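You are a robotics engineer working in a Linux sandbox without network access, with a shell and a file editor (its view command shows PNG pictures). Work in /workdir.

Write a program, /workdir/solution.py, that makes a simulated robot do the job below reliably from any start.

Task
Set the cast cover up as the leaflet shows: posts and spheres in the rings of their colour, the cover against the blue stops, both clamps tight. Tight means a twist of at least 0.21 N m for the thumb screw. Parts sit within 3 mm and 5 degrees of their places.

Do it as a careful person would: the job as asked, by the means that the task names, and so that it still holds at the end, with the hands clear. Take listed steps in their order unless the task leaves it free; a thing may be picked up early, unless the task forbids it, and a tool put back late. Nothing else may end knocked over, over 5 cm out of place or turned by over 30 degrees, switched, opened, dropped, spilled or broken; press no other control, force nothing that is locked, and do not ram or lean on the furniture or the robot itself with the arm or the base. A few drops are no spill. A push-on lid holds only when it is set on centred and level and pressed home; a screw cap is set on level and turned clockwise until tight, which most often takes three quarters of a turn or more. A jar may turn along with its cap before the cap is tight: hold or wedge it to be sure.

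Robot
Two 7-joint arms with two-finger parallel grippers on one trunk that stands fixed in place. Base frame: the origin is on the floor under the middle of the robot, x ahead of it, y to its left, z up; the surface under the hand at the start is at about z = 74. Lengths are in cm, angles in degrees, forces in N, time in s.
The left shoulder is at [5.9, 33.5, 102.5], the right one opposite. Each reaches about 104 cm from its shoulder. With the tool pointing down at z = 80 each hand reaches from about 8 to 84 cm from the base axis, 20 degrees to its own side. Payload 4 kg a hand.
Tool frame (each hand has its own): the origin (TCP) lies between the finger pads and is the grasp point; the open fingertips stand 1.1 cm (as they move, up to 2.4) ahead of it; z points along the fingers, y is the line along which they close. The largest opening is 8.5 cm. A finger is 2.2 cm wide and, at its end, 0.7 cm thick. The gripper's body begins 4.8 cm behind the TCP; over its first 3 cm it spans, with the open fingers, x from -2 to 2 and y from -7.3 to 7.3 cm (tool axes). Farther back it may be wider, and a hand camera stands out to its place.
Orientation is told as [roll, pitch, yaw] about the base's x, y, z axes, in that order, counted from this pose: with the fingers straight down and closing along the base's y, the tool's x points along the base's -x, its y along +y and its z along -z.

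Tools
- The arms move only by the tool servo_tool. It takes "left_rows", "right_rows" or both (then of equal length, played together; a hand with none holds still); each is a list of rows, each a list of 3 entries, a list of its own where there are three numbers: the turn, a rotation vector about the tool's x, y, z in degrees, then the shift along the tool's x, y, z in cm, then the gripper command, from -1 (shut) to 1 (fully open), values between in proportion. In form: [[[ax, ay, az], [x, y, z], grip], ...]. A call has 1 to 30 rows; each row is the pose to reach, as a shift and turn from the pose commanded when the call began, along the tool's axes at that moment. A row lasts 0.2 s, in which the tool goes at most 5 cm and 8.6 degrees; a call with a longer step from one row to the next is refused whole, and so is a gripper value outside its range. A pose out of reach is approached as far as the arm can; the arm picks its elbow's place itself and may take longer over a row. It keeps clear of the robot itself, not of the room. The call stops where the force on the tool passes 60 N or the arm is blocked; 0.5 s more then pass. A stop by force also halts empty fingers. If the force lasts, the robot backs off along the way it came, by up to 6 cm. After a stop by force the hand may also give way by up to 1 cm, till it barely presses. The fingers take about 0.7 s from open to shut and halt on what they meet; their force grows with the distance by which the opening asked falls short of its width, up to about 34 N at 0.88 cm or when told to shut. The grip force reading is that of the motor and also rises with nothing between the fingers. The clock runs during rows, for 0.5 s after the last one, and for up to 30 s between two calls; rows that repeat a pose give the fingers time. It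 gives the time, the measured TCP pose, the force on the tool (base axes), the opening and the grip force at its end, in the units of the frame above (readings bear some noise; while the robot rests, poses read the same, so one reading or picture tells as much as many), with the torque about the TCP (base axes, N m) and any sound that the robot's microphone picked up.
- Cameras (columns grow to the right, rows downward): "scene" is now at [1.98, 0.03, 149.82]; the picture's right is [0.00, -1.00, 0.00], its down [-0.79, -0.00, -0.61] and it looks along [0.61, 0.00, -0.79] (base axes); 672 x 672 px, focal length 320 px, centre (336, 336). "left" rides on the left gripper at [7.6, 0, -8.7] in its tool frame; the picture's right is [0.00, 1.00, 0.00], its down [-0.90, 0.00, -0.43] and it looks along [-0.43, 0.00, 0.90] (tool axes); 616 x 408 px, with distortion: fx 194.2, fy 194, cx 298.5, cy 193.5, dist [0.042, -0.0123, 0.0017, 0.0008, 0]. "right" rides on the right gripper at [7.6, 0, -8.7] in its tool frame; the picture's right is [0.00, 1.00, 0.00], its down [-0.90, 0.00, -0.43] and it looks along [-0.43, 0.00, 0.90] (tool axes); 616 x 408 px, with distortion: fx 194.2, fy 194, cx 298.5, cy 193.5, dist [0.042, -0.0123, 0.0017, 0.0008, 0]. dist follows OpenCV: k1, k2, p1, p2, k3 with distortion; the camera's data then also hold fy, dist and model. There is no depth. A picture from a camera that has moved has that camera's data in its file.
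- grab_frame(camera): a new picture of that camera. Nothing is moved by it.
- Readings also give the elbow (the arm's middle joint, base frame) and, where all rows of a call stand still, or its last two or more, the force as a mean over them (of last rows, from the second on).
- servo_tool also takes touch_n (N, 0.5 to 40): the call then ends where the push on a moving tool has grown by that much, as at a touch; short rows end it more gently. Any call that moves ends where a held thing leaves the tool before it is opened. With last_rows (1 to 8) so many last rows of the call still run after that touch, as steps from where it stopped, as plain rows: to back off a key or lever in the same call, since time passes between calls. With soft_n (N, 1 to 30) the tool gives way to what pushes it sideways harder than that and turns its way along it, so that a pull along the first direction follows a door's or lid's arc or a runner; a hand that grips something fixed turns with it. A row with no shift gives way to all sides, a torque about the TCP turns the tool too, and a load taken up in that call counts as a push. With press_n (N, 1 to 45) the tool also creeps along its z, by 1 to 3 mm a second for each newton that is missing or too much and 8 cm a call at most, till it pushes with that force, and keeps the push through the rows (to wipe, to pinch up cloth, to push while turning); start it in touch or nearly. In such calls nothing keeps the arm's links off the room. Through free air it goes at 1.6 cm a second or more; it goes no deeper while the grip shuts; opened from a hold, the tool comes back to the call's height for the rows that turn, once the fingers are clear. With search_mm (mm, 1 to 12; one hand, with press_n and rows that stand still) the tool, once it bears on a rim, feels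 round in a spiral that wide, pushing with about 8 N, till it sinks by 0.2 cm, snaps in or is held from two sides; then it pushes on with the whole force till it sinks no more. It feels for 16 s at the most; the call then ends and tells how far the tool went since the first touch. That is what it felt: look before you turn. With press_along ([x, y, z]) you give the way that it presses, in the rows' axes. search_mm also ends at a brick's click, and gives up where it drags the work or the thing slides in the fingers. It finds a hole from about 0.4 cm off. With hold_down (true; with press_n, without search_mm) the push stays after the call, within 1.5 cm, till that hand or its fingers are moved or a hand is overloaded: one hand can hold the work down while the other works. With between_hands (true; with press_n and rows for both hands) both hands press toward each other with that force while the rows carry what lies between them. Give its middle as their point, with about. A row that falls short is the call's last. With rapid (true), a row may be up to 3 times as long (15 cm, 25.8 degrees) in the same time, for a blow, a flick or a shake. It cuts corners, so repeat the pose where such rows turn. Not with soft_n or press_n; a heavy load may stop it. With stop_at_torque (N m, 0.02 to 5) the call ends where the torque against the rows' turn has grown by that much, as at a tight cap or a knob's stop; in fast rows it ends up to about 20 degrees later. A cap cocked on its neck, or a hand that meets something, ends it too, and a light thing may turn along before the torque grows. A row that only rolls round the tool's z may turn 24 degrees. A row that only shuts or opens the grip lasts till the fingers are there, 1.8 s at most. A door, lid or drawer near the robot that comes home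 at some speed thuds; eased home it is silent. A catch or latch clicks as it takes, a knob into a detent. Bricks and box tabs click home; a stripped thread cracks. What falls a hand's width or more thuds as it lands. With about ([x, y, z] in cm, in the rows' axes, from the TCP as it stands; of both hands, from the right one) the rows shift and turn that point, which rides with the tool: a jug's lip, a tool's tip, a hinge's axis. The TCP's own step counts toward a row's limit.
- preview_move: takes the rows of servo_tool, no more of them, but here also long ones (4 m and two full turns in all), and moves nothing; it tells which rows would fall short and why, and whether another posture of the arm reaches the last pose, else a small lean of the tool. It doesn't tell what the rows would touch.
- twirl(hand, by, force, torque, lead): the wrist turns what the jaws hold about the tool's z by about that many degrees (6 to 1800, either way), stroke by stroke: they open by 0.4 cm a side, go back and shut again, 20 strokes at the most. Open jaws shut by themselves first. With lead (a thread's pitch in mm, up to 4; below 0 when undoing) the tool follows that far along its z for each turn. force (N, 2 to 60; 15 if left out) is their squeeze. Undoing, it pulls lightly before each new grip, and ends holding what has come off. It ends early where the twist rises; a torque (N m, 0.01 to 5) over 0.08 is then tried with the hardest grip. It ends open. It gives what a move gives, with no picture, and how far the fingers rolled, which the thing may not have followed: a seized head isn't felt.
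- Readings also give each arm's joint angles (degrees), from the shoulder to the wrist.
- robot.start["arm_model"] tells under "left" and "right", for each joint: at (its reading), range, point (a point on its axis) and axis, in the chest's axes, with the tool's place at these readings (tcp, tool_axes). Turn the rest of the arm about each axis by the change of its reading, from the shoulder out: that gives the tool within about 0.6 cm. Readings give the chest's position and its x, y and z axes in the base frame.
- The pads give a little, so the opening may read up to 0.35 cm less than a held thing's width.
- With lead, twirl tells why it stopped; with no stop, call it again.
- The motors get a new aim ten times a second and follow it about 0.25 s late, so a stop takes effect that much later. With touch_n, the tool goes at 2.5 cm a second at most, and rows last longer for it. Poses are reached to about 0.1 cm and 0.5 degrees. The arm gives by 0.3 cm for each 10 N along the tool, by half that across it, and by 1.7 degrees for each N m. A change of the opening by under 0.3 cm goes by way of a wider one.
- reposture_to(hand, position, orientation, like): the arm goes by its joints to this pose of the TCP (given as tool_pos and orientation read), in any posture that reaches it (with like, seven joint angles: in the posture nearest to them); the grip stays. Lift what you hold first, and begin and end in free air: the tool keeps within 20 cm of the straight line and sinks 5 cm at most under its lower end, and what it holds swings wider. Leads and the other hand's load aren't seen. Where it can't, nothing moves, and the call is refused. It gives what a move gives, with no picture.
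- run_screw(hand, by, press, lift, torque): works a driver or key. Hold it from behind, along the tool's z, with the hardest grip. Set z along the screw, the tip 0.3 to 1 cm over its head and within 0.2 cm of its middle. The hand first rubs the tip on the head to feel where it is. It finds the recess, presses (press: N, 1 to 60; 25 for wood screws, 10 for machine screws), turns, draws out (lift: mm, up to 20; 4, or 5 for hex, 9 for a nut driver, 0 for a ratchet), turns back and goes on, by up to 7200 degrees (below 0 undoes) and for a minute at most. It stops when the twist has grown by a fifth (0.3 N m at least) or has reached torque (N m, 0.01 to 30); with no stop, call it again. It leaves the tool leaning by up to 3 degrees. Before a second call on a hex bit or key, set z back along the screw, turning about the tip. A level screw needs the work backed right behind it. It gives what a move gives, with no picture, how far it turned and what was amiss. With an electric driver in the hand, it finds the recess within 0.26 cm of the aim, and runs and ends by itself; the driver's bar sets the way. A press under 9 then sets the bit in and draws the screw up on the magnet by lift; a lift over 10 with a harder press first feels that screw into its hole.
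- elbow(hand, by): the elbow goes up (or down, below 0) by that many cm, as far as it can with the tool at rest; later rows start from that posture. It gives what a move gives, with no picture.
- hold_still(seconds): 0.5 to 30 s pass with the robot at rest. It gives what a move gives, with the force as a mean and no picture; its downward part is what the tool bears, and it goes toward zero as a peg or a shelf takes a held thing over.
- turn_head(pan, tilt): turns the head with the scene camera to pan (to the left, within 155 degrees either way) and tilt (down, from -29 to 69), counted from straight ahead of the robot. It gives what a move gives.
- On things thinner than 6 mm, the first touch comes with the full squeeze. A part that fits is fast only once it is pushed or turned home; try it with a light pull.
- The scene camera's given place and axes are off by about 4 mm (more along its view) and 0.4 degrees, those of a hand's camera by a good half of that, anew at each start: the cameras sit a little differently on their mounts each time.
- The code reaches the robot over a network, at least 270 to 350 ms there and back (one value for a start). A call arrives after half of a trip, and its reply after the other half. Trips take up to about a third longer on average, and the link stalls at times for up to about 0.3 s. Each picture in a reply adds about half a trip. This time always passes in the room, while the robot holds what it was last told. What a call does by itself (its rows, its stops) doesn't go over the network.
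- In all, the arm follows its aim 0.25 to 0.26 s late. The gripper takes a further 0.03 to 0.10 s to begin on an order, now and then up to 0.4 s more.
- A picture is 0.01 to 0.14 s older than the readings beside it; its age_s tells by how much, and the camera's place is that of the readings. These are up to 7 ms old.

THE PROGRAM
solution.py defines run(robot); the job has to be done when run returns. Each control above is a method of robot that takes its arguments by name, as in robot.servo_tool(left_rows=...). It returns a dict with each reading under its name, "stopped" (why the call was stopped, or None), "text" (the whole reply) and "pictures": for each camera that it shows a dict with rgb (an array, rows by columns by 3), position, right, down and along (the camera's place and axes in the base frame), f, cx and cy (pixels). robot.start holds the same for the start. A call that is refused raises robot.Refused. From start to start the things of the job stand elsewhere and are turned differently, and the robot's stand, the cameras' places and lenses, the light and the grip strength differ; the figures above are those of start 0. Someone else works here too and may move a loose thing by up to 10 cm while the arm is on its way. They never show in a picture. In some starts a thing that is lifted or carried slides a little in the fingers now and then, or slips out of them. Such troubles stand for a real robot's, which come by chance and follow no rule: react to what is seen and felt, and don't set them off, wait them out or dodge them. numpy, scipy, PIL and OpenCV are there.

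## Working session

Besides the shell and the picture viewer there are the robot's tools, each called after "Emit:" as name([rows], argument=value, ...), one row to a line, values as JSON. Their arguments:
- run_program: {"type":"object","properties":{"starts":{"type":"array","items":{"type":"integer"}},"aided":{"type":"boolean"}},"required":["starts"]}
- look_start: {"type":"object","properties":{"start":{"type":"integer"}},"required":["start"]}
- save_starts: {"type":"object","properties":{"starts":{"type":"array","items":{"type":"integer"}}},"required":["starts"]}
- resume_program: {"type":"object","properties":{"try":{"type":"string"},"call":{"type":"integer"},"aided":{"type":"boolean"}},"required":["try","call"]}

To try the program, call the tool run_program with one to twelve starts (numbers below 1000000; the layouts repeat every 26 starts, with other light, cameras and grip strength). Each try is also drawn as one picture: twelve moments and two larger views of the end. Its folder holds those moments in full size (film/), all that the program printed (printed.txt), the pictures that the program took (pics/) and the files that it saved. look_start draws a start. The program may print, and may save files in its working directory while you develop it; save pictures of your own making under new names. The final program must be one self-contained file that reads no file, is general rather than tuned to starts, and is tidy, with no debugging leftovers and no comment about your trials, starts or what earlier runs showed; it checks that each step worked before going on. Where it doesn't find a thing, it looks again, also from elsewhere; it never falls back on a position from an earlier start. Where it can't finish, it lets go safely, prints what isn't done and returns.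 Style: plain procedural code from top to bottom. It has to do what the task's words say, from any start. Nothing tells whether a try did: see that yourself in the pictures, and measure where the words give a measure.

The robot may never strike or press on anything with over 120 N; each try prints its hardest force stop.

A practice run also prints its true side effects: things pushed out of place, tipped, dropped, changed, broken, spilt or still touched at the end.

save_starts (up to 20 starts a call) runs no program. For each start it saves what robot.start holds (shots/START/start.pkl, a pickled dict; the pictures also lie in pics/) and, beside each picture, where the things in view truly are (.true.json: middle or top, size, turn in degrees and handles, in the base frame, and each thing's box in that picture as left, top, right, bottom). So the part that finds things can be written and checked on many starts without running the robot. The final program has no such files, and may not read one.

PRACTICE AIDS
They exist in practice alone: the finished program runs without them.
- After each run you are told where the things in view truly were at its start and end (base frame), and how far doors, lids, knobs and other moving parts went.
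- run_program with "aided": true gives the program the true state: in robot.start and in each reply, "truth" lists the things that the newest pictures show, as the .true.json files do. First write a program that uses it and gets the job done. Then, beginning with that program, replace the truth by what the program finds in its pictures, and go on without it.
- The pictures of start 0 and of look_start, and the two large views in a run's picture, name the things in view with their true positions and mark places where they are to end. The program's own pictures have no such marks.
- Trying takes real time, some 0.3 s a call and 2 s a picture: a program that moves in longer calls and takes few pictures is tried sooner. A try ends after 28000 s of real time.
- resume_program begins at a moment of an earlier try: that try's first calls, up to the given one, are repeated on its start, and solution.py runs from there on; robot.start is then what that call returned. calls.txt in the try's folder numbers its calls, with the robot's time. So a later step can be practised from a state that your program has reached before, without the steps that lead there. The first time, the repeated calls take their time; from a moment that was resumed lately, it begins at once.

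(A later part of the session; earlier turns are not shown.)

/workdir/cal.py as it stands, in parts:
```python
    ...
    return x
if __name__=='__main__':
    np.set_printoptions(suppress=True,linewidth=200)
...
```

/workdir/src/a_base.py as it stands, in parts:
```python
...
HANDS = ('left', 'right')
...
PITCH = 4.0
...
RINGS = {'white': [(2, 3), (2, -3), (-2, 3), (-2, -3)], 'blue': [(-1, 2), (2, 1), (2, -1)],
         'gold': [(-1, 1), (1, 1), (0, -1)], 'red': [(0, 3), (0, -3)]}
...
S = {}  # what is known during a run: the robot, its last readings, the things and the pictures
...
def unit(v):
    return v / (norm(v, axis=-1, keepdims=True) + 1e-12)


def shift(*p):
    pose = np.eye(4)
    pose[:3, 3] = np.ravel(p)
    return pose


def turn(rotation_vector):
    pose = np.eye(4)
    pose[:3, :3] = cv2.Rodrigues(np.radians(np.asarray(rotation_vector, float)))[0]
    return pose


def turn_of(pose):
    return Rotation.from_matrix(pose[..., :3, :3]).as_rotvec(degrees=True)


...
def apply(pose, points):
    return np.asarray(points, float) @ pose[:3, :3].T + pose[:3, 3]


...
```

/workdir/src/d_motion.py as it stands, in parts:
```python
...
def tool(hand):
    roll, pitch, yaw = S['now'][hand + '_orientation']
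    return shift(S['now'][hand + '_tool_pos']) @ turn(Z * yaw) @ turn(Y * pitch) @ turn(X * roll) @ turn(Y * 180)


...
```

Emit:
run_program(starts=[0,1,2,3,5,6,8,11,16,18,22,24], aided=true)

```text
start 0: the program ran to its end; ended at 32 s after 23 calls; force stops 0; side effects: none; picture: runs/011_start0/film.png
truly, at the start (base frame, cm): standoff middle [54.0, 39.7, 75.9], turned -21.0 degrees; rest button middle [54.7, 27.7, 75.0], turned 126.0 degrees; standoff middle [38.7, -13.0, 75.9], turned -129.0 degrees; rest button middle [33.2, 17.0, 75.0], turned 31.0 degrees; standoff middle [37.0, 13.0, 75.9], turned 115.0 degrees; rest button middle [67.2, -1.7, 74.8], turned -90.0 degrees; stop post middle [65.8, 35.3, 77.1], turned 79.0 degrees; stop post middle [51.2, 24.5, 77.8], turned -90.0 degrees; stop post middle [54.8, 21.9, 77.1], turned -65.0 degrees; datum sphere middle [37.5, -21.5, 77.3], turned -101.0 degrees; datum sphere middle [45.4, -37.7, 78.0], turned -90.0 degrees; datum sphere middle [47.7, -19.4, 77.3], turned 29.0 degrees; datum sphere middle [57.0, -34.9, 75.4], turned 44.0 degrees; cast gearbox cover middle [65.6, 23.9, 75.7], turned -98.0 degrees; heel pillar middle [60.5, -21.2, 77.3], turned 76.0 degrees; clamp strap middle [52.4, 1.2, 76.2], turned 164.0 degrees
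truly, at the end (base frame, cm): standoff middle [54.0, 39.7, 75.9], turned -21.0 degrees; rest button middle [54.7, 27.7, 75.0], turned 126.0 degrees; standoff middle [38.7, -13.0, 75.9], turned -129.0 degrees; rest button middle [33.2, 17.0, 75.0], turned 31.0 degrees; standoff middle [37.0, 13.0, 75.9], turned 115.0 degrees; rest button middle [67.2, -1.7, 74.8], turned -90.0 degrees; stop post middle [65.8, 35.3, 77.1], turned 79.0 degrees; stop post middle [51.2, 24.5, 77.8], turned -90.0 degrees; stop post middle [54.8, 21.9, 77.1], turned -65.0 degrees; datum sphere middle [37.5, -21.5, 77.3], turned -101.0 degrees; datum sphere middle [45.4, -37.7, 78.0], turned -90.0 degrees; datum sphere middle [47.7, -19.4, 77.3], turned 29.0 degrees; datum sphere middle [57.0, -34.9, 75.4], turned 44.0 degrees; cast gearbox cover middle [65.6, 23.9, 75.7], turned -98.0 degrees; heel pillar middle [60.5, -21.2, 77.3], turned 76.0 degrees; clamp strap middle [52.4, 1.2, 76.2], turned 164.0 degrees

start 1: the program ran to its end; ended at 36 s after 23 calls; force stops 0; side effects: none; picture: runs/011_start1/film.png
truly, at the start (base frame, cm): standoff middle [30.5, 15.7, 75.9], turned 8.0 degrees; rest button middle [48.2, 45.7, 75.0], turned 82.0 degrees; standoff middle [30.4, 31.7, 75.9], turned -121.0 degrees; rest button middle [38.1, 24.7, 75.0], turned -1.0 degrees; standoff middle [33.0, 1.6, 75.9], turned -130.0 degrees; rest button middle [55.0, 26.1, 74.8], turned 16.0 degrees; stop post middle [57.2, 35.9, 75.0], turned 64.0 degrees; stop post middle [51.8, 33.1, 75.0], turned -114.0 degrees; stop post middle [62.3, 21.2, 77.1], turned 69.0 degrees; datum sphere middle [33.0, -16.1, 77.3], turned -115.0 degrees; datum sphere middle [48.2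, -40.1, 77.3], turned -159.0 degrees; datum sphere middle [45.6, -22.5, 78.0], turned -90.0 degrees; datum sphere middle [31.3, -26.5, 77.3], turned -46.0 degrees; cast gearbox cover middle [66.0, 41.4, 75.7], turned -117.0 degrees; heel pillar middle [39.8, -34.8, 77.3], turned 166.0 degrees; clamp strap middle [63.6, -33.0, 74.6], turned 12.0 degrees
truly, at the end (base frame, cm): standoff middle [30.5, 15.7, 75.9], turned 8.0 degrees; rest button middle [48.2, 45.7, 75.0], turned 82.0 degrees; standoff middle [30.4, 31.7, 75.9], turned -121.0 degrees; rest button middle [38.1, 24.7, 75.0], turned -1.0 degrees; standoff middle [33.0, 1.6, 75.9], turned -130.0 degrees; rest button middle [55.0, 26.1, 74.8], turned 16.0 degrees; stop post middle [57.2, 35.9, 75.0], turned 64.0 degrees; stop post middle [51.8, 33.1, 75.0], turned -114.0 degrees; stop post middle [62.3, 21.2, 77.1], turned 69.0 degrees; datum sphere middle [33.0, -16.1, 77.3], turned -115.0 degrees; datum sphere middle [48.2, -40.1, 77.3], turned -159.0 degrees; datum sphere middle [45.6, -22.5, 78.0], turned -90.0 degrees; datum sphere middle [31.3, -26.5, 77.3], turned -46.0 degrees; cast gearbox cover middle [66.0, 41.4, 75.7], turned -117.0 degrees; heel pillar middle [39.8, -34.8, 77.3], turned 166.0 degrees; clamp strap middle [63.6, -33.0, 74.6], turned 12.0 degrees

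start 2: the program ran to its end; ended at 32 s after 23 calls; force stops 0; side effects: none; picture: runs/011_start2/film.png
truly, at the start (base frame, cm): standoff middle [52.5, 21.8, 75.9], turned -23.0 degrees; rest button middle [29.4, 45.3, 75.0], turned 129.0 degrees; standoff middle [31.1, 21.3, 75.9], turned -174.0 degrees; rest button middle [56.8, 46.1, 75.0], turned 58.0 degrees; standoff middle [39.0, 18.0, 76.2], turned 12.0 degrees; rest button middle [43.1, -2.0, 75.7], turned 77.0 degrees; stop post middle [48.1, 45.6, 77.1], turned 169.0 degrees; stop post middle [42.0, 49.1, 77.1], turned 97.0 degrees; stop post middle [44.3, 27.4, 77.8], turned -94.0 degrees; datum sphere middle [30.2, -16.4, 77.3], turned 146.0 degrees; datum sphere middle [37.0, -30.2, 78.0], turned -89.0 degrees; datum sphere middle [49.5, -17.7, 77.3], turned 168.0 degrees; datum sphere middle [42.2, -30.1, 78.0], turned -89.0 degrees; cast gearbox cover middle [61.5, 35.4, 75.7], turned 179.0 degrees; heel pillar middle [31.4, 17.0, 77.3], turned 29.0 degrees; clamp strap middle [67.6, -23.2, 75.6], turned 16.0 degrees
truly, at the end (base frame, cm): standoff middle [52.5, 21.8, 75.9], turned -23.0 degrees; rest button middle [29.4, 45.3, 75.0], turned 129.0 degrees; standoff middle [31.1, 21.3, 75.9], turned -174.0 degrees; rest button middle [56.8, 46.1, 75.0], turned 58.0 degrees; standoff middle [39.0, 18.0, 76.2], turned 12.0 degrees; rest button middle [43.1, -2.0, 75.7], turned 77.0 degrees; stop post middle [48.1, 45.6, 77.1], turned 169.0 degrees; stop post middle [42.0, 49.1, 77.1], turned 97.0 degrees; stop post middle [44.3, 27.4, 77.8], turned -94.0 degrees; datum sphere middle [30.2, -16.4, 77.3], turned 146.0 degrees; datum sphere middle [37.0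, -30.2, 78.0], turned -89.0 degrees; datum sphere middle [49.5, -17.7, 77.3], turned 168.0 degrees; datum sphere middle [42.2, -30.1, 78.0], turned -89.0 degrees; cast gearbox cover middle [61.5, 35.4, 75.7], turned 179.0 degrees; heel pillar middle [31.4, 17.0, 77.3], turned 29.0 degrees; clamp strap middle [67.6, -23.2, 75.6], turned 16.0 degrees

start 3: the program ran to its end; ended at 40 s after 23 calls; force stops 0; side effects: none; picture: runs/011_start3/film.png
truly, at the start (base frame, cm): standoff middle [36.7, -13.6, 75.9], turned -40.0 degrees; rest button middle [35.1, 14.7, 75.0], turned -174.0 degrees; standoff middle [38.8, 5.0, 75.9], turned -176.0 degrees; rest button middle [44.4, 9.5, 75.0], turned 81.0 degrees; standoff middle [67.2, 3.9, 75.0], turned -92.0 degrees; rest button middle [33.6, -6.7, 75.0], turned -26.0 degrees; stop post middle [42.5, 35.2, 77.1], turned 119.0 degrees; stop post middle [57.6, 21.5, 75.3], turned 100.0 degrees; stop post middle [50.8, 15.0, 77.8], turned -90.0 degrees; datum sphere middle [35.8, -43.4, 77.3], turned 9.0 degrees; datum sphere middle [42.7, -55.4, 77.3], turned -17.0 degrees; datum sphere middle [50.6, -37.5, 78.0], turned -90.0 degrees; datum sphere middle [56.4, -48.8, 77.3], turned 98.0 degrees; cast gearbox cover middle [66.1, 18.8, 75.7], turned -93.0 degrees; heel pillar middle [36.7, 0.3, 75.0], turned -78.0 degrees; clamp strap middle [59.2, -17.0, 76.2], turned -158.0 degrees
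truly, at the end (base frame, cm): standoff middle [36.7, -13.6, 75.9], turned -40.0 degrees; rest button middle [35.1, 14.7, 75.0], turned -174.0 degrees; standoff middle [38.8, 5.0, 75.9], turned -176.0 degrees; rest button middle [44.4, 9.5, 75.0], turned 81.0 degrees; standoff middle [67.2, 3.9, 75.0], turned -92.0 degrees; rest button middle [33.6, -6.7, 75.0], turned -26.0 degrees; stop post middle [42.5, 35.2, 77.1], turned 119.0 degrees; stop post middle [57.6, 21.5, 75.3], turned 100.0 degrees; stop post middle [50.8, 15.0, 77.8], turned -90.0 degrees; datum sphere middle [35.8, -43.4, 77.3], turned 9.0 degrees; datum sphere middle [42.7, -55.4, 77.3], turned -17.0 degrees; datum sphere middle [50.6, -37.5, 78.0], turned -90.0 degrees; datum sphere middle [56.4, -48.8, 77.3], turned 98.0 degrees; cast gearbox cover middle [66.1, 18.8, 75.7], turned -93.0 degrees; heel pillar middle [36.7, 0.3, 75.0], turned -78.0 degrees; clamp strap middle [59.2, -17.0, 76.2], turned -158.0 degrees

start 5: the program ran to its end; ended at 39 s after 23 calls; force stops 0; side effects: none; picture: runs/011_start5/film.png
truly, at the start (base frame, cm): standoff middle [56.0, 19.6, 75.9], turned 161.0 degrees; rest button middle [58.0, 23.8, 74.8], turned -82.0 degrees; standoff middle [60.3, 15.2, 75.9], turned -63.0 degrees; rest button middle [34.8, 50.3, 75.0], turned 157.0 degrees; standoff middle [24.8, 21.9, 75.9], turned -100.0 degrees; rest button middle [47.0, 28.4, 74.8], turned 115.0 degrees; stop post middle [39.8, 56.0, 77.1], turned -77.0 degrees; stop post middle [44.8, 52.9, 77.1], turned -88.0 degrees; stop post middle [47.1, 31.9, 75.0], turned 65.0 degrees; datum sphere middle [29.5, -8.7, 77.3], turned -40.0 degrees; datum sphere middle [26.9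, -16.8, 77.3], turned 110.0 degrees; datum sphere middle [41.9, -18.4, 78.0], turned -88.0 degrees; datum sphere middle [42.1, -23.6, 78.0], turned -88.0 degrees; cast gearbox cover middle [57.8, 41.6, 75.7], turned -97.0 degrees; heel pillar middle [30.0, 13.9, 77.3], turned 18.0 degrees; clamp strap middle [26.3, 1.6, 74.6], turned 92.0 degrees
truly, at the end (base frame, cm): standoff middle [56.0, 19.6, 75.9], turned 161.0 degrees; rest button middle [58.0, 23.8, 74.8], turned -82.0 degrees; standoff middle [60.3, 15.2, 75.9], turned -63.0 degrees; rest button middle [34.8, 50.3, 75.0], turned 157.0 degrees; standoff middle [24.8, 21.9, 75.9], turned -100.0 degrees; rest button middle [47.0, 28.4, 74.8], turned 115.0 degrees; stop post middle [39.8, 56.0, 77.1], turned -77.0 degrees; stop post middle [44.8, 52.9, 77.1], turned -88.0 degrees; stop post middle [47.1, 31.9, 75.0], turned 65.0 degrees; datum sphere middle [29.5, -8.7, 77.3], turned -40.0 degrees; datum sphere middle [26.9, -16.8, 77.3], turned 110.0 degrees; datum sphere middle [41.9, -18.4, 78.0], turned -88.0 degrees; datum sphere middle [42.1, -23.6, 78.0], turned -88.0 degrees; cast gearbox cover middle [57.8, 41.6, 75.7], turned -97.0 degrees; heel pillar middle [30.0, 13.9, 77.3], turned 18.0 degrees; clamp strap middle [26.3, 1.6, 74.6], turned 92.0 degrees

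start 6: the program ran to its end; ended at 40 s after 23 calls; force stops 0; side effects: none; picture: runs/011_start6/film.png
truly, at the start (base frame, cm): standoff middle [45.5, 47.8, 75.9], turned -86.0 degrees; rest button middle [42.8, 18.9, 74.8], turned 89.0 degrees; standoff middle [66.0, 51.7, 75.9], turned 136.0 degrees; rest button middle [59.6, 46.4, 75.0], turned 66.0 degrees; standoff middle [64.6, 26.4, 75.9], turned -158.0 degrees; rest button middle [40.0, 25.1, 75.0], turned -170.0 degrees; stop post middle [55.2, 43.3, 77.1], turned -170.0 degrees; stop post middle [56.2, 34.5, 77.8], turned -90.0 degrees; stop post middle [62.0, 30.9, 75.0], turned 90.0 degrees; datum sphere middle [51.5, -11.3, 77.3], turned -134.0 degrees; datum sphere middle [41.6, -19.5, 77.3], turned -107.0 degrees; datum sphere middle [62.1, -24.1, 75.9], turned -158.0 degrees; datum sphere middle [57.6, -30.9, 78.0], turned 9.0 degrees; cast gearbox cover middle [74.0, 36.5, 75.7], turned -88.0 degrees; heel pillar middle [40.8, -10.4, 77.3], turned 171.0 degrees; clamp strap middle [74.1, 4.0, 74.6], turned -90.0 degrees
truly, at the end (base frame, cm): standoff middle [45.5, 47.8, 75.9], turned -86.0 degrees; rest button middle [42.8, 18.9, 74.8], turned 89.0 degrees; standoff middle [66.0, 51.7, 75.9], turned 136.0 degrees; rest button middle [59.6, 46.4, 75.0], turned 66.0 degrees; standoff middle [64.6, 26.4, 75.9], turned -158.0 degrees; rest button middle [40.0, 25.1, 75.0], turned -170.0 degrees; stop post middle [55.2, 43.3, 77.1], turned -170.0 degrees; stop post middle [56.2, 34.5, 77.8], turned -90.0 degrees; stop post middle [62.0, 30.9, 75.0], turned 90.0 degrees; datum sphere middle [51.5, -11.3, 77.3], turned -134.0 degrees; datum sphere middle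 [41.6, -19.5, 77.3], turned -107.0 degrees; datum sphere middle [62.1, -24.1, 75.9], turned -158.0 degrees; datum sphere middle [57.6, -30.9, 78.0], turned 9.0 degrees; cast gearbox cover middle [74.0, 36.5, 75.7], turned -88.0 degrees; heel pillar middle [40.8, -10.4, 77.3], turned 171.0 degrees; clamp strap middle [74.1, 4.0, 74.6], turned -90.0 degrees

start 8: the program ran to its end; ended at 33 s after 23 calls; force stops 0; side effects: none; picture: runs/011_start8/film.png
truly, at the start (base frame, cm): standoff middle [50.6, 48.8, 75.9], turned 111.0 degrees; rest button middle [45.4, 36.4, 75.0], turned -7.0 degrees; standoff middle [78.3, 0.8, 75.0], turned 77.0 degrees; rest button middle [77.7, 42.8, 75.0], turned -62.0 degrees; standoff middle [79.3, 16.2, 75.9], turned 154.0 degrees; rest button middle [49.6, 25.1, 75.0], turned 33.0 degrees; stop post middle [68.5, 47.9, 77.1], turned -65.0 degrees; stop post middle [61.2, 34.5, 77.8], turned -90.0 degrees; stop post middle [48.8, 17.1, 77.1], turned -18.0 degrees; datum sphere middle [45.7, -1.3, 77.3], turned 6.0 degrees; datum sphere middle [49.4, -26.7, 77.3], turned -161.0 degrees; datum sphere middle [61.7, -24.9, 78.0], turned -86.0 degrees; datum sphere middle [62.1, -30.1, 78.0], turned -86.0 degrees; cast gearbox cover middle [73.8, 33.6, 75.7], turned -90.0 degrees; heel pillar middle [74.0, -33.5, 77.3], turned -108.0 degrees; clamp strap middle [74.5, -10.0, 74.6], turned -120.0 degrees
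truly, at the end (base frame, cm): standoff middle [50.6, 48.8, 75.9], turned 111.0 degrees; rest button middle [45.4, 36.4, 75.0], turned -7.0 degrees; standoff middle [78.3, 0.8, 75.0], turned 77.0 degrees; rest button middle [77.7, 42.8, 75.0], turned -62.0 degrees; standoff middle [79.3, 16.2, 75.9], turned 154.0 degrees; rest button middle [49.6, 25.1, 75.0], turned 33.0 degrees; stop post middle [68.5, 47.9, 77.1], turned -65.0 degrees; stop post middle [61.2, 34.5, 77.8], turned -90.0 degrees; stop post middle [48.8, 17.1, 77.1], turned -18.0 degrees; datum sphere middle [45.7, -1.3, 77.3], turned 6.0 degrees; datum sphere middle [49.4, -26.7, 77.3], turned -161.0 degrees; datum sphere middle [61.7, -24.9, 78.0], turned -86.0 degrees; datum sphere middle [62.1, -30.1, 78.0], turned -86.0 degrees; cast gearbox cover middle [73.8, 33.6, 75.7], turned -90.0 degrees; heel pillar middle [74.0, -33.5, 77.3], turned -108.0 degrees; clamp strap middle [74.5, -10.0, 74.6], turned -120.0 degrees

start 11: the program ran to its end; ended at 43 s after 23 calls; force stops 0; side effects: none; picture: runs/011_start11/film.png
truly, at the start (base frame, cm): standoff middle [44.7, 7.5, 75.0], turned 180.0 degrees; rest button middle [34.1, -1.1, 75.7], turned -22.0 degrees; standoff middle [28.0, 6.6, 75.0], turned 71.0 degrees; rest button middle [32.5, 32.8, 75.0], turned -103.0 degrees; standoff middle [27.9, 1.6, 75.9], turned -93.0 degrees; rest button middle [45.9, 30.1, 75.0], turned 111.0 degrees; stop post middle [39.4, 35.5, 77.1], turned -109.0 degrees; stop post middle [43.0, 17.3, 77.8], turned -91.0 degrees; stop post middle [42.9, 12.1, 77.8], turned -91.0 degrees; datum sphere middle [30.3, -23.2, 77.3], turned 75.0 degrees; datum sphere middle [28.1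, -40.0, 77.3], turned -55.0 degrees; datum sphere middle [40.6, -37.5, 78.0], turned -90.0 degrees; datum sphere middle [40.6, -42.7, 78.0], turned -90.0 degrees; cast gearbox cover middle [56.1, 21.7, 75.7], turned -97.0 degrees; heel pillar middle [55.0, -19.8, 77.3], turned 146.0 degrees; clamp strap middle [47.2, -21.5, 76.2], turned 173.0 degrees
truly, at the end (base frame, cm): standoff middle [44.7, 7.5, 75.0], turned 180.0 degrees; rest button middle [34.1, -1.1, 75.7], turned -22.0 degrees; standoff middle [28.0, 6.6, 75.0], turned 71.0 degrees; rest button middle [32.5, 32.8, 75.0], turned -103.0 degrees; standoff middle [27.9, 1.6, 75.9], turned -93.0 degrees; rest button middle [45.9, 30.1, 75.0], turned 111.0 degrees; stop post middle [39.4, 35.5, 77.1], turned -109.0 degrees; stop post middle [43.0, 17.3, 77.8], turned -91.0 degrees; stop post middle [42.9, 12.1, 77.8], turned -91.0 degrees; datum sphere middle [30.3, -23.2, 77.3], turned 75.0 degrees; datum sphere middle [28.1, -40.0, 77.3], turned -55.0 degrees; datum sphere middle [40.6, -37.5, 78.0], turned -90.0 degrees; datum sphere middle [40.6, -42.7, 78.0], turned -90.0 degrees; cast gearbox cover middle [56.1, 21.7, 75.7], turned -97.0 degrees; heel pillar middle [55.0, -19.8, 77.3], turned 146.0 degrees; clamp strap middle [47.2, -21.5, 76.2], turned 173.0 degrees

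start 16: the program ran to its end; ended at 32 s after 23 calls; force stops 0; side effects: none; picture: runs/011_start16/film.png
truly, at the start (base frame, cm): standoff middle [33.5, 9.4, 75.9], turned 26.0 degrees; rest button middle [41.5, 42.8, 76.1], turned 163.0 degrees; standoff middle [39.2, 47.8, 75.9], turned 51.0 degrees; rest button middle [47.9, 45.1, 75.0], turned 102.0 degrees; standoff middle [60.5, 17.1, 75.9], turned 13.0 degrees; rest button middle [38.8, 24.2, 75.0], turned 140.0 degrees; stop post middle [46.2, 39.7, 77.8], turned -90.0 degrees; stop post middle [46.2, 34.5, 77.8], turned -90.0 degrees; stop post middle [52.4, 25.5, 75.0], turned 179.0 degrees; datum sphere middle [40.9, -10.3, 77.3], turned 50.0 degrees; datum sphere middle [35.6, -29.4, 77.3], turned 63.0 degrees; datum sphere middle [49.3, -22.6, 77.3], turned -179.0 degrees; datum sphere middle [51.7, -30.8, 75.0], turned -9.0 degrees; cast gearbox cover middle [59.3, 37.7, 75.7], turned -68.0 degrees; heel pillar middle [61.7, -2.7, 77.3], turned -139.0 degrees; clamp strap middle [50.3, 1.4, 76.2], turned -112.0 degrees
truly, at the end (base frame, cm): standoff middle [33.5, 9.4, 75.9], turned 26.0 degrees; rest button middle [41.5, 42.8, 76.1], turned 163.0 degrees; standoff middle [39.2, 47.8, 75.9], turned 51.0 degrees; rest button middle [47.9, 45.1, 75.0], turned 102.0 degrees; standoff middle [60.5, 17.1, 75.9], turned 13.0 degrees; rest button middle [38.8, 24.2, 75.0], turned 140.0 degrees; stop post middle [46.2, 39.7, 77.8], turned -90.0 degrees; stop post middle [46.2, 34.5, 77.8], turned -90.0 degrees; stop post middle [52.4, 25.5, 75.0], turned 179.0 degrees; datum sphere middle [40.9, -10.3, 77.3], turned 50.0 degrees; datum sphere middle [35.6,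 -29.4, 77.3], turned 63.0 degrees; datum sphere middle [49.3, -22.6, 77.3], turned -179.0 degrees; datum sphere middle [51.7, -30.8, 75.0], turned -9.0 degrees; cast gearbox cover middle [59.3, 37.7, 75.7], turned -68.0 degrees; heel pillar middle [61.7, -2.7, 77.3], turned -139.0 degrees; clamp strap middle [50.3, 1.4, 76.2], turned -112.0 degrees

start 18: the program ran to its end; ended at 31 s after 23 calls; force stops 0; side effects: none; picture: runs/011_start18/film.png
truly, at the start (base frame, cm): standoff middle [64.4, 20.1, 75.9], turned 3.0 degrees; rest button middle [41.9, 16.9, 74.8], turned 153.0 degrees; standoff middle [36.3, 30.2, 75.9], turned 150.0 degrees; rest button middle [35.7, 23.6, 75.0], turned -50.0 degrees; standoff middle [71.3, 20.3, 75.9], turned -105.0 degrees; rest button middle [39.4, 11.9, 75.0], turned -159.0 degrees; stop post middle [60.4, 33.7, 77.1], turned -178.0 degrees; stop post middle [61.3, 41.0, 77.1], turned 95.0 degrees; stop post middle [59.4, 22.3, 77.1], turned -131.0 degrees; datum sphere middle [47.5, -17.1, 76.0], turned -108.0 degrees; datum sphere middle [45.4, -32.7, 78.0], turned -90.0 degrees; datum sphere middle [54.8, -23.6, 75.0], turned -27.0 degrees; datum sphere middle [50.6, -32.7, 78.0], turned -90.0 degrees; cast gearbox cover middle [71.8, 31.2, 75.7], turned 179.0 degrees; heel pillar middle [39.2, -20.4, 77.3], turned 127.0 degrees; clamp strap middle [49.2, 2.1, 76.2], turned -32.0 degrees
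truly, at the end (base frame, cm): standoff middle [64.4, 20.1, 75.9], turned 3.0 degrees; rest button middle [41.9, 16.9, 74.8], turned 153.0 degrees; standoff middle [36.3, 30.2, 75.9], turned 150.0 degrees; rest button middle [35.7, 23.6, 75.0], turned -50.0 degrees; rest button middle [39.4, 11.9, 75.0], turned -159.0 degrees; stop post middle [60.4, 33.7, 77.1], turned -178.0 degrees; stop post middle [61.3, 41.0, 77.1], turned 95.0 degrees; stop post middle [59.4, 22.3, 77.1], turned -131.0 degrees; datum sphere middle [47.5, -17.1, 76.0], turned -108.0 degrees; datum sphere middle [45.4, -32.7, 78.0], turned -90.0 degrees; datum sphere middle [54.8, -23.6, 75.0], turned -27.0 degrees; datum sphere middle [50.6, -32.7, 78.0], turned -90.0 degrees; cast gearbox cover middle [71.8, 31.2, 75.7], turned 179.0 degrees; heel pillar middle [39.2, -20.4, 77.3], turned 127.0 degrees; clamp strap middle [49.2, 2.1, 76.2], turned -32.0 degrees; heel pillar middle [74.2, -32.4, 77.3], turned -71.0 degrees

start 22: the program ran to its end; ended at 42 s after 23 calls; force stops 0; side effects: none; picture: runs/011_start22/film.png
truly, at the start (base frame, cm): standoff middle [61.2, 7.7, 75.9], turned 116.0 degrees; rest button middle [30.4, 12.7, 75.0], turned -74.0 degrees; standoff middle [53.5, 35.1, 75.1], turned -100.0 degrees; rest button middle [47.1, 44.7, 75.0], turned -148.0 degrees; standoff middle [35.0, 10.7, 75.9], turned -169.0 degrees; rest button middle [43.2, 1.0, 75.7], turned -121.0 degrees; stop post middle [35.4, 41.1, 77.1], turned 136.0 degrees; stop post middle [46.2, 29.5, 77.8], turned -90.0 degrees; stop post middle [43.2, 17.0, 75.0], turned 88.0 degrees; datum sphere middle [34.8, -26.4, 77.3], turned 103.0 degrees; datum sphere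 middle [33.1, -38.2, 77.3], turned -128.0 degrees; datum sphere middle [49.3, -34.6, 77.3], turned -119.0 degrees; datum sphere middle [50.5, -40.6, 77.3], turned -25.0 degrees; cast gearbox cover middle [62.0, 35.1, 75.7], turned 7.0 degrees; heel pillar middle [31.1, -20.2, 77.3], turned 1.0 degrees; clamp strap middle [56.7, -7.9, 76.2], turned -87.0 degrees
truly, at the end (base frame, cm): standoff middle [61.2, 7.7, 75.9], turned 116.0 degrees; rest button middle [30.4, 12.7, 75.0], turned -74.0 degrees; standoff middle [53.5, 35.1, 75.1], turned -100.0 degrees; rest button middle [47.1, 44.7, 75.0], turned -148.0 degrees; standoff middle [35.0, 10.7, 75.9], turned -169.0 degrees; rest button middle [43.2, 1.0, 75.7], turned -121.0 degrees; stop post middle [35.4, 41.1, 77.1], turned 136.0 degrees; stop post middle [46.2, 29.5, 77.8], turned -90.0 degrees; stop post middle [43.2, 17.0, 75.0], turned 88.0 degrees; datum sphere middle [34.8, -26.4, 77.3], turned 103.0 degrees; datum sphere middle [33.1, -38.2, 77.3], turned -128.0 degrees; datum sphere middle [49.3, -34.6, 77.3], turned -119.0 degrees; datum sphere middle [50.5, -40.6, 77.3], turned -25.0 degrees; cast gearbox cover middle [62.0, 35.1, 75.7], turned 7.0 degrees; heel pillar middle [31.1, -20.2, 77.3], turned 1.0 degrees; clamp strap middle [56.7, -7.9, 76.2], turned -87.0 degrees

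start 24: the program ran to its end; ended at 41 s after 23 calls; force stops 0; side effects: none; picture: runs/011_start24/film.png
truly, at the start (base frame, cm): standoff middle [38.1, 40.9, 75.0], turned 91.0 degrees; rest button middle [44.2, 28.2, 75.0], turned 160.0 degrees; standoff middle [71.4, 18.3, 75.0], turned 78.0 degrees; rest button middle [43.0, 21.1, 75.0], turned -163.0 degrees; standoff middle [68.8, 24.6, 75.9], turned 158.0 degrees; rest button middle [74.4, 28.5, 75.0], turned -90.0 degrees; stop post middle [51.2, 54.2, 75.0], turned 3.0 degrees; stop post middle [60.0, 40.8, 75.0], turned -133.0 degrees; stop post middle [62.6, 27.4, 77.1], turned 75.0 degrees; datum sphere middle [54.2, -4.3, 75.9], turned -78.0 degrees; datum sphere middle [50.4, -22.7, 78.0], turned -90.0 degrees; datum sphere middle [55.6, -17.5, 78.0], turned -90.0 degrees; datum sphere middle [55.6, -22.7, 78.0], turned -90.0 degrees; cast gearbox cover middle [69.7, 43.5, 75.7], turned -94.0 degrees; heel pillar middle [49.4, -7.3, 75.9], turned -67.0 degrees; clamp strap middle [44.6, -19.0, 74.6], turned 99.0 degrees
truly, at the end (base frame, cm): standoff middle [38.1, 40.9, 75.0], turned 91.0 degrees; rest button middle [44.2, 28.2, 75.0], turned 160.0 degrees; standoff middle [71.4, 18.3, 75.0], turned 78.0 degrees; rest button middle [43.0, 21.1, 75.0], turned -163.0 degrees; standoff middle [68.8, 24.6, 75.9], turned 158.0 degrees; stop post middle [51.2, 54.2, 75.0], turned 3.0 degrees; stop post middle [60.0, 40.8, 75.0], turned -133.0 degrees; stop post middle [62.6, 27.4, 77.1], turned 75.0 degrees; datum sphere middle [54.2, -4.3, 75.9], turned -78.0 degrees; datum sphere middle [50.4, -22.7, 78.0], turned -90.0 degrees; datum sphere middle [55.6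, -17.5, 78.0], turned -90.0 degrees; datum sphere middle [55.6, -22.7, 78.0], turned -90.0 degrees; cast gearbox cover middle [69.7, 43.5, 75.7], turned -94.0 degrees; heel pillar middle [49.4, -7.3, 75.9], turned -67.0 degrees; clamp strap middle [44.6, -19.0, 74.6], turned 99.0 degrees; heel pillar middle [63.2, -4.6, 77.3], turned 53.0 degrees
```

```bash
cd /workdir; cat > src/c1_views.py <<'E'


# ---------------------------------------------------------------- pictures and calibration

def make_view(name, picture):
    """An undistorted picture with its camera, and the places of both hands at that moment."""
    lens = np.array([[picture['f'], 0, picture['cx']], [0, picture.get('fy', picture['f']), picture['cy']], [0, 0, 1.0]])
    rgb = np.asarray(picture['rgb'], np.float32)
    maps = cv2.initUndistortRectifyMap(lens, np.array(picture.get('dist', [0] * 5), float), None, lens, rgb.shape[1::-1], cv2.CV_32F)
    given = shift(picture['position'])
    axes = np.array([picture['right'], picture['down'], picture['along']], float).T
    given[:3, :3] = Rotation.from_matrix(axes).as_matrix()
    rgb = cv2.remap(rgb, *maps, cv2.INTER_CUBIC, borderMode=cv2.BORDER_REPLICATE).clip(0, 255)
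    return {'name': name, 'lens': lens, 'given': given, 'pose': given @ S['mounts'][name], 'rgb': rgb,
            'hands': [(tool(hand), S['now'][hand + '_width']) for hand in HANDS]}


def project(view, points):
    local = (points - view['pose'][:3, 3]) @ view['pose'][:3, :3]
    return local[..., :2] / np.maximum(local[..., 2:], 0.5) * np.diag(view['lens'])[:2] + view['lens'][:2, 2]


def sample(image, pixels, outside=0.0):
    """The image's values at these pixels, given as rows by columns by 2."""
    return cv2.remap(image, pixels.astype(np.float32), None, cv2.INTER_LINEAR, borderValue=(outside,) * 4)


def level_grid(xs, ys, z):
    return np.stack(np.meshgrid(xs, ys, [z], indexing='ij'), -1)[:, :, 0]


def ring_contrasts(image):
    red, green, blue = image.transpose(2, 0, 1)
    return {'white': image.min(2), 'blue': blue - red, 'gold': green - blue, 'red': red - green}


def ring_template(half, cell, width):
    return np.exp(-((np.hypot(*np.mgrid[-half:half + 1, -half:half + 1]) * cell - 1.18) / width) ** 2).astype(np.float32)


def find_plate(views):
    """The plate's rough x, y, z and yaw, from the pattern of its coloured rings, or None."""
    cell, kernel = 0.3, np.ones((5, 5))
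    grid = level_grid(np.arange(20, 90, cell), np.arange(-50, 50, cell), 75.6)
    template = ring_template(7, cell, 0.25)
    response = dict.fromkeys(RINGS, 0)
    for view in views:
        image = sample(view['rgb'], project(view, grid), 120)
        dark = np.clip((115 - cv2.morphologyEx(image.mean(2), cv2.MORPH_OPEN, kernel)) / 25, 0, 1)
        for colour, contrast in ring_contrasts(image).items():
            lines = np.clip(cv2.morphologyEx(contrast, cv2.MORPH_TOPHAT, kernel) / 50, 0, 1) * dark
            response[colour] += cv2.filter2D(lines, -1, template / template.sum())
    best, place = 3, None
    for yaw in range(-45, 46):
        total = 0
        for colour, holes in RINGS.items():
            for i, j in holes:
                dx, dy, _ = apply(turn(Z * yaw), [i, j, 0]) * PITCH / cell
                total += cv2.warpAffine(response[colour], np.float32([[1, 0, -dy], [0, 1, -dx]]), grid.shape[1::-1])
        if total.max() > best:
            best, place = total.max(), np.r_[grid[np.unravel_index(total.argmax(), total.shape)], yaw]
    return place


def measure_rings(view, plate):
    """The rings that the view shows clearly: their places on the plate and in the picture."""
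    cell, found = 0.05, []
    template = ring_template(32, cell, 0.2)
    patch = level_grid(np.arange(-45, 46) * cell, np.arange(-45, 46) * cell, 0)
    for colour, holes in RINGS.items():
        for i, j in holes:
            centre = apply(plate, [i * PITCH, j * PITCH, 0])
            pixels = project(view, centre + patch)
            if unit(view['pose'][:3, 3] - centre)[2] < 0.5 or pixels.min() < 0 or (pixels >= view['rgb'].shape[1::-1]).any():
                continue
            match = cv2.matchTemplate(ring_contrasts(sample(view['rgb'], pixels))[colour], template, cv2.TM_CCOEFF_NORMED)
            a, b = np.unravel_index(match.argmax(), match.shape)
            if match[a, b] > 0.85 and min(a, b) > 0 and max(a, b) < len(match) - 1:
                offset = np.array([a + peak(*match[a - 1:a + 2, b]), b + peak(*match[a, b - 1:b + 2])]) - 13
                found.append([i * PITCH, j * PITCH, 0, *project(view, centre + np.r_[offset * cell, 0])])
    return np.array(found).reshape(-1, 5)


def peak(before, top, after):
    return 0.5 * (before - after) / np.minimum(before - 2 * top + after, -1e-9)


def calibrate(views, place):
    """Finds the plate and how the hand cameras sit on their mounts; returns the plate's pose, or None."""
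    def set_poses(x):
        for hand, error in zip(HANDS, x[4:].reshape(2, 6)):
            S['mounts'][hand] = shift(error[:3]) @ turn(error[3:])
        for view in views:
            view['pose'] = view['given'] @ S['mounts'][view['name']]
        return shift(x[:3]) @ turn(Z * x[3])

    def residuals(x):
        plate = set_poses(x)
        errors = [(project(view, apply(plate, found[:, :3])) - found[:, 3:]).ravel() for view, found in zip(views, rings)]
        return np.r_[np.concatenate(errors) / 0.25, x[4:] / 0.3]

    x = np.r_[place, np.zeros(12)]
    for _ in range(3):
        plate = set_poses(x)
        rings = [measure_rings(view, plate) for view in views]
        x = least_squares(residuals, x, loss='soft_l1').x
    counts = [sum(len(found) for view, found in zip(views, rings) if view['name'] == hand) for hand in HANDS]
    return set_poses(x) if min(counts) >= 12 else None
E
cat > dev.py <<'E'
import pickle,glob,time,sys,os
for f in sorted(glob.glob('/workdir/src/[a-w]*.py')): exec(compile(open(f).read(),f,'exec'))
from PIL import Image
np.set_printoptions(suppress=True,linewidth=200,precision=2)
LAY=[0,1,2,3,5,6,8,11,16,18,22,24]
def save(n,a): Image.fromarray(np.ascontiguousarray(np.clip(a,0,255).astype(np.uint8))).save('/workdir/v/'+n+'.png')
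def sheet(ims,cols,n='a',sc=1):
    ims=list(ims)
    while len(ims)%cols: ims.append(ims[0]*0)
    a=np.vstack([np.hstack(ims[i:i+cols]) for i in range(0,len(ims),cols)])
    save(n,cv2.resize(a,None,fx=sc,fy=sc,interpolation=cv2.INTER_AREA if sc<1 else cv2.INTER_CUBIC))
def load(s,run='011'):
    st,O=pickle.load(open(f'/workdir/runs/{run}_start{s}/survey.pkl','rb'))
    S.clear(); S['mounts']={k:np.eye(4) for k in ('left','right','scene')}; S['now']=st
    S['shoulder']={h:np.array(st['chest position'])+np.array(st['arm_model'][h]['point'][1]) for h in HANDS}
    first=[make_view(k,p) for k,p in st['pictures'].items()]
    views=[];T={}
    for o in O:
        S['now']=o['r']; views.append(make_view(o['hand'],o))
        for t in o['truth'] or []: T[(t['name'],tuple(t['centre']))]=t
    cf=f'/workdir/v/cal{run}_{s}.pkl'
    if os.path.exists(cf): S['mounts'],S['plate']=pickle.load(open(cf,'rb'))
    else:
        S['plate']=calibrate(views+[v for v in first if v['name']!='scene'],find_plate(first)); pickle.dump((S['mounts'],S['plate']),open(cf,'wb'))
    for v in views+first: v['pose']=v['given']@S['mounts'][v['name']]
    S['table']=S['plate'][2,3]-1.6
    return views,first,list(T.values())
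def rect(v,o,ex,ey,w,h,res):
    i,j=np.meshgrid((np.arange(w)-w/2)*res,(np.arange(h)-h/2)*res)
    uv=project(v,np.array(o)+i[...,None]*np.array(ex)+j[...,None]*np.array(ey)).astype(np.float32)
    return cv2.remap(v['rgb'],uv,None,cv2.INTER_CUBIC)
E
python3 - <<'E'
from dev import *
for s in LAY:
    t=time.time(); V,F,T=load(s)
    print(s,'%.1f'%(time.time()-t),S['plate'][:3,3].round(3),turn_of(S['plate'])[2].round(3),[ (S['mounts'][h][:3,3],turn_of(S['mounts'][h])) for h in HANDS][0],len(T),sorted(set(t['name'] for t in T)) if s==0 else '')
print([t for t in T if t['name'] not in ('standoff','rest button','stop post','datum sphere')])
E
```

```text
0 1.5 [51.97 -4.05 75.66] -0.017 (array([ 0.14,  0.11, -0.59]), array([-0.05,  0.05, -0.08])) 18 ['cast gearbox cover', 'clamp strap', 'datum sphere', 'heel pillar', 'rest button', 'standoff', 'stop post']
1 1.3 [46.98  5.94 75.63] -0.038 (array([ 0.14, -0.1 , -0.28]), array([-0.01, -0.23,  0.15])) 17 
2 1.0 [46.95  5.91 75.65] -0.002 (array([0.02, 0.19, 0.2 ]), array([-0.2 , -0.03, -0.07])) 17 
3 1.0 [52.01 -8.98 75.6 ] -0.024 (array([ 0.06,  0.06, -0.29]), array([-0.1 ,  0.08,  0.19])) 16 
5 1.0 [42.01 10.99 75.67] 0.011 (array([-0.01,  0.12,  0.27]), array([ 0.06,  0.17, -0.12])) 16 
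6 1.0 [57.03  6.   75.61] -0.039 (array([ 0.23, -0.  , -0.13]), array([-0.16, -0.05,  0.07])) 17 
8 1.0 [62.01  5.94 75.67] -0.034 (array([ 0.23, -0.14,  0.04]), array([-0.02,  0.06,  0.18])) 18 
11 1.0 [42.04 -9.01 75.61] -0.044 (array([ 0.1 ,  0.07, -0.13]), array([-0.16,  0.04, -0.23])) 17 
16 1.4 [47.04  5.97 75.59] -0.012 (array([-0.01,  0.18,  0.23]), array([ 0.05,  0.01, -0.03])) 17 
18 1.1 [51.97  1.01 75.59] 0.006 (array([ 0.  , -0.11, -0.35]), array([0.17, 0.2 , 0.03])) 16 
22 1.2 [47.05  1.05 75.62] -0.043 (array([ 0.21, -0.16,  0.68]), array([0.07, 0.17, 0.14])) 16 
24 1.1 [57.01 10.98 75.59] -0.041 (array([ 0.34,  0.1 , -0.13]), array([ 0.01, -0.38,  0.3 ])) 17 
[{'name': 'cast gearbox cover', 'centre': [69.7, 43.5, 75.7], 'size': [13.6, 12.4, 3.5], 'yaw': -94.0, 'tilt': 0, 'foot_top_z': [74.0, 77.5]}, {'name': 'heel pillar', 'centre': [49.4, -7.3, 75.9], 'size': [2.0, 2.0, 6.5], 'yaw': -67.0, 'tilt': 63, 'foot_top_z': [73.3, 78.4]}, {'name': 'clamp strap', 'centre': [44.6, -19.0, 74.6], 'size': [9.4, 2.0, 1.2], 'yaw': 99.0, 'tilt': 0, 'foot_top_z': [74.0, 75.2]}, {'name': 'heel pillar', 'centre': [63.2, -4.6, 77.3], 'size': [2.0, 2.0, 6.5], 'yaw': 53.0, 'tilt': 0, 'foot_top_z': [74.0, 80.5]}]
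```

```bash
cd /workdir; cat > m1.py <<'E'
from dev import *
def grid(a,o,res,step=2):
    h,w=a.shape[:2]; a=np.ascontiguousarray(a.clip(0,255).astype(np.uint8))
    for k in range(-40,41,step):
        x=int(round(w/2-k/res)); y=int(round(h/2-k/res))
        if 0<=x<w: cv2.line(a,(x,0),(x,8),(0,255,0)); cv2.putText(a,str(k),(x-6,20),0,0.35,(0,120,0)); cv2.line(a,(x,h-8),(x,h),(0,255,0))
        if 0<=y<h: cv2.line(a,(0,y),(8,y),(0,255,0)); cv2.putText(a,str(k),(10,y+4),0,0.35,(0,120,0)); cv2.line(a,(w-8,y),(w,y),(0,255,0))
    return a
def comp(V,o,w,h,res,yaw=0,idx=None):
    ex=apply(turn(Z*yaw),-Y);ey=apply(turn(Z*yaw),-X)
    ims=[rect(V[i],o,ex,ey,w,h,res) for i in idx]
    return grid(np.mean(ims,0),o,res)
if __name__=='__main__':
    V,F,T=load(22); P=S['plate'][:3,3]
    sheet([v['rgb'] for v in V],3,sc=0.8)
E
python3 m1.py
```

```text
(no output)
```

View /workdir/v/a.png

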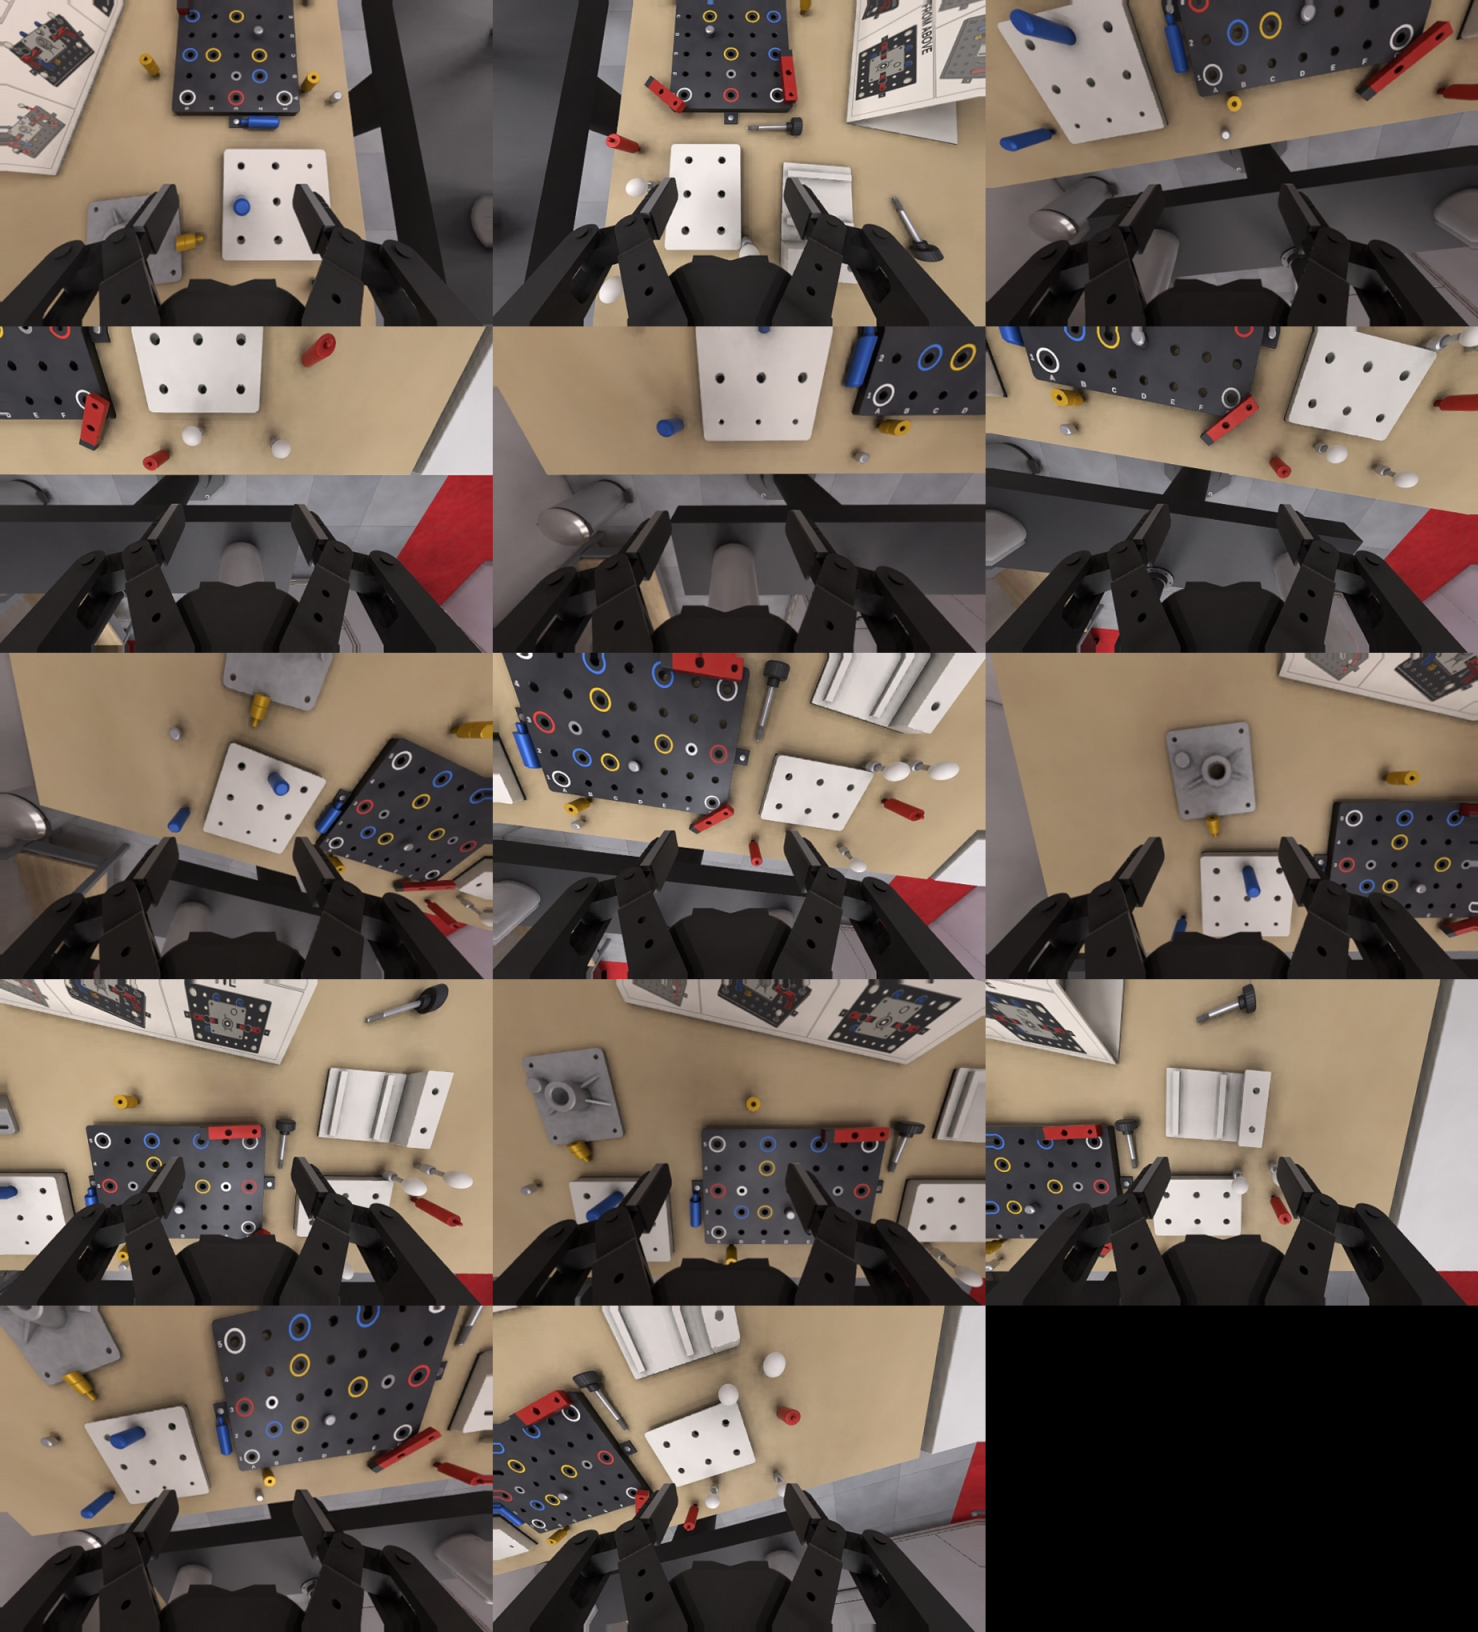

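```bash
cd /workdir; cat > m2.py <<'E'
from m1 import *
V,F,T=load(22); P=S['plate'][:3,3]; z=S['table']
a=comp(V,[P[0]-6,P[1]+28.5,z+2.0],440,440,0.05,0,[6,12])
b=comp(V,[P[0]-3.5,P[1]-27,z+2.0],440,440,0.05,0,[7,13])
c=[comp(V,[P[0]+11,P[1]-29,z+h],440,440,0.05,0,[9,11]) for h in (0.8,1.6,5)]
cv=[t for t in T if 'cover' in t['name']][0]
d=[comp(V,[*cv['centre'][:2],z+h],440,440,0.04,cv['yaw']+90,[8,10]) for h in (0.6,2.2,3.5)]
sheet([a,b,*c,*d],4)
E
python3 m2.py
```

```text
(no output)
```

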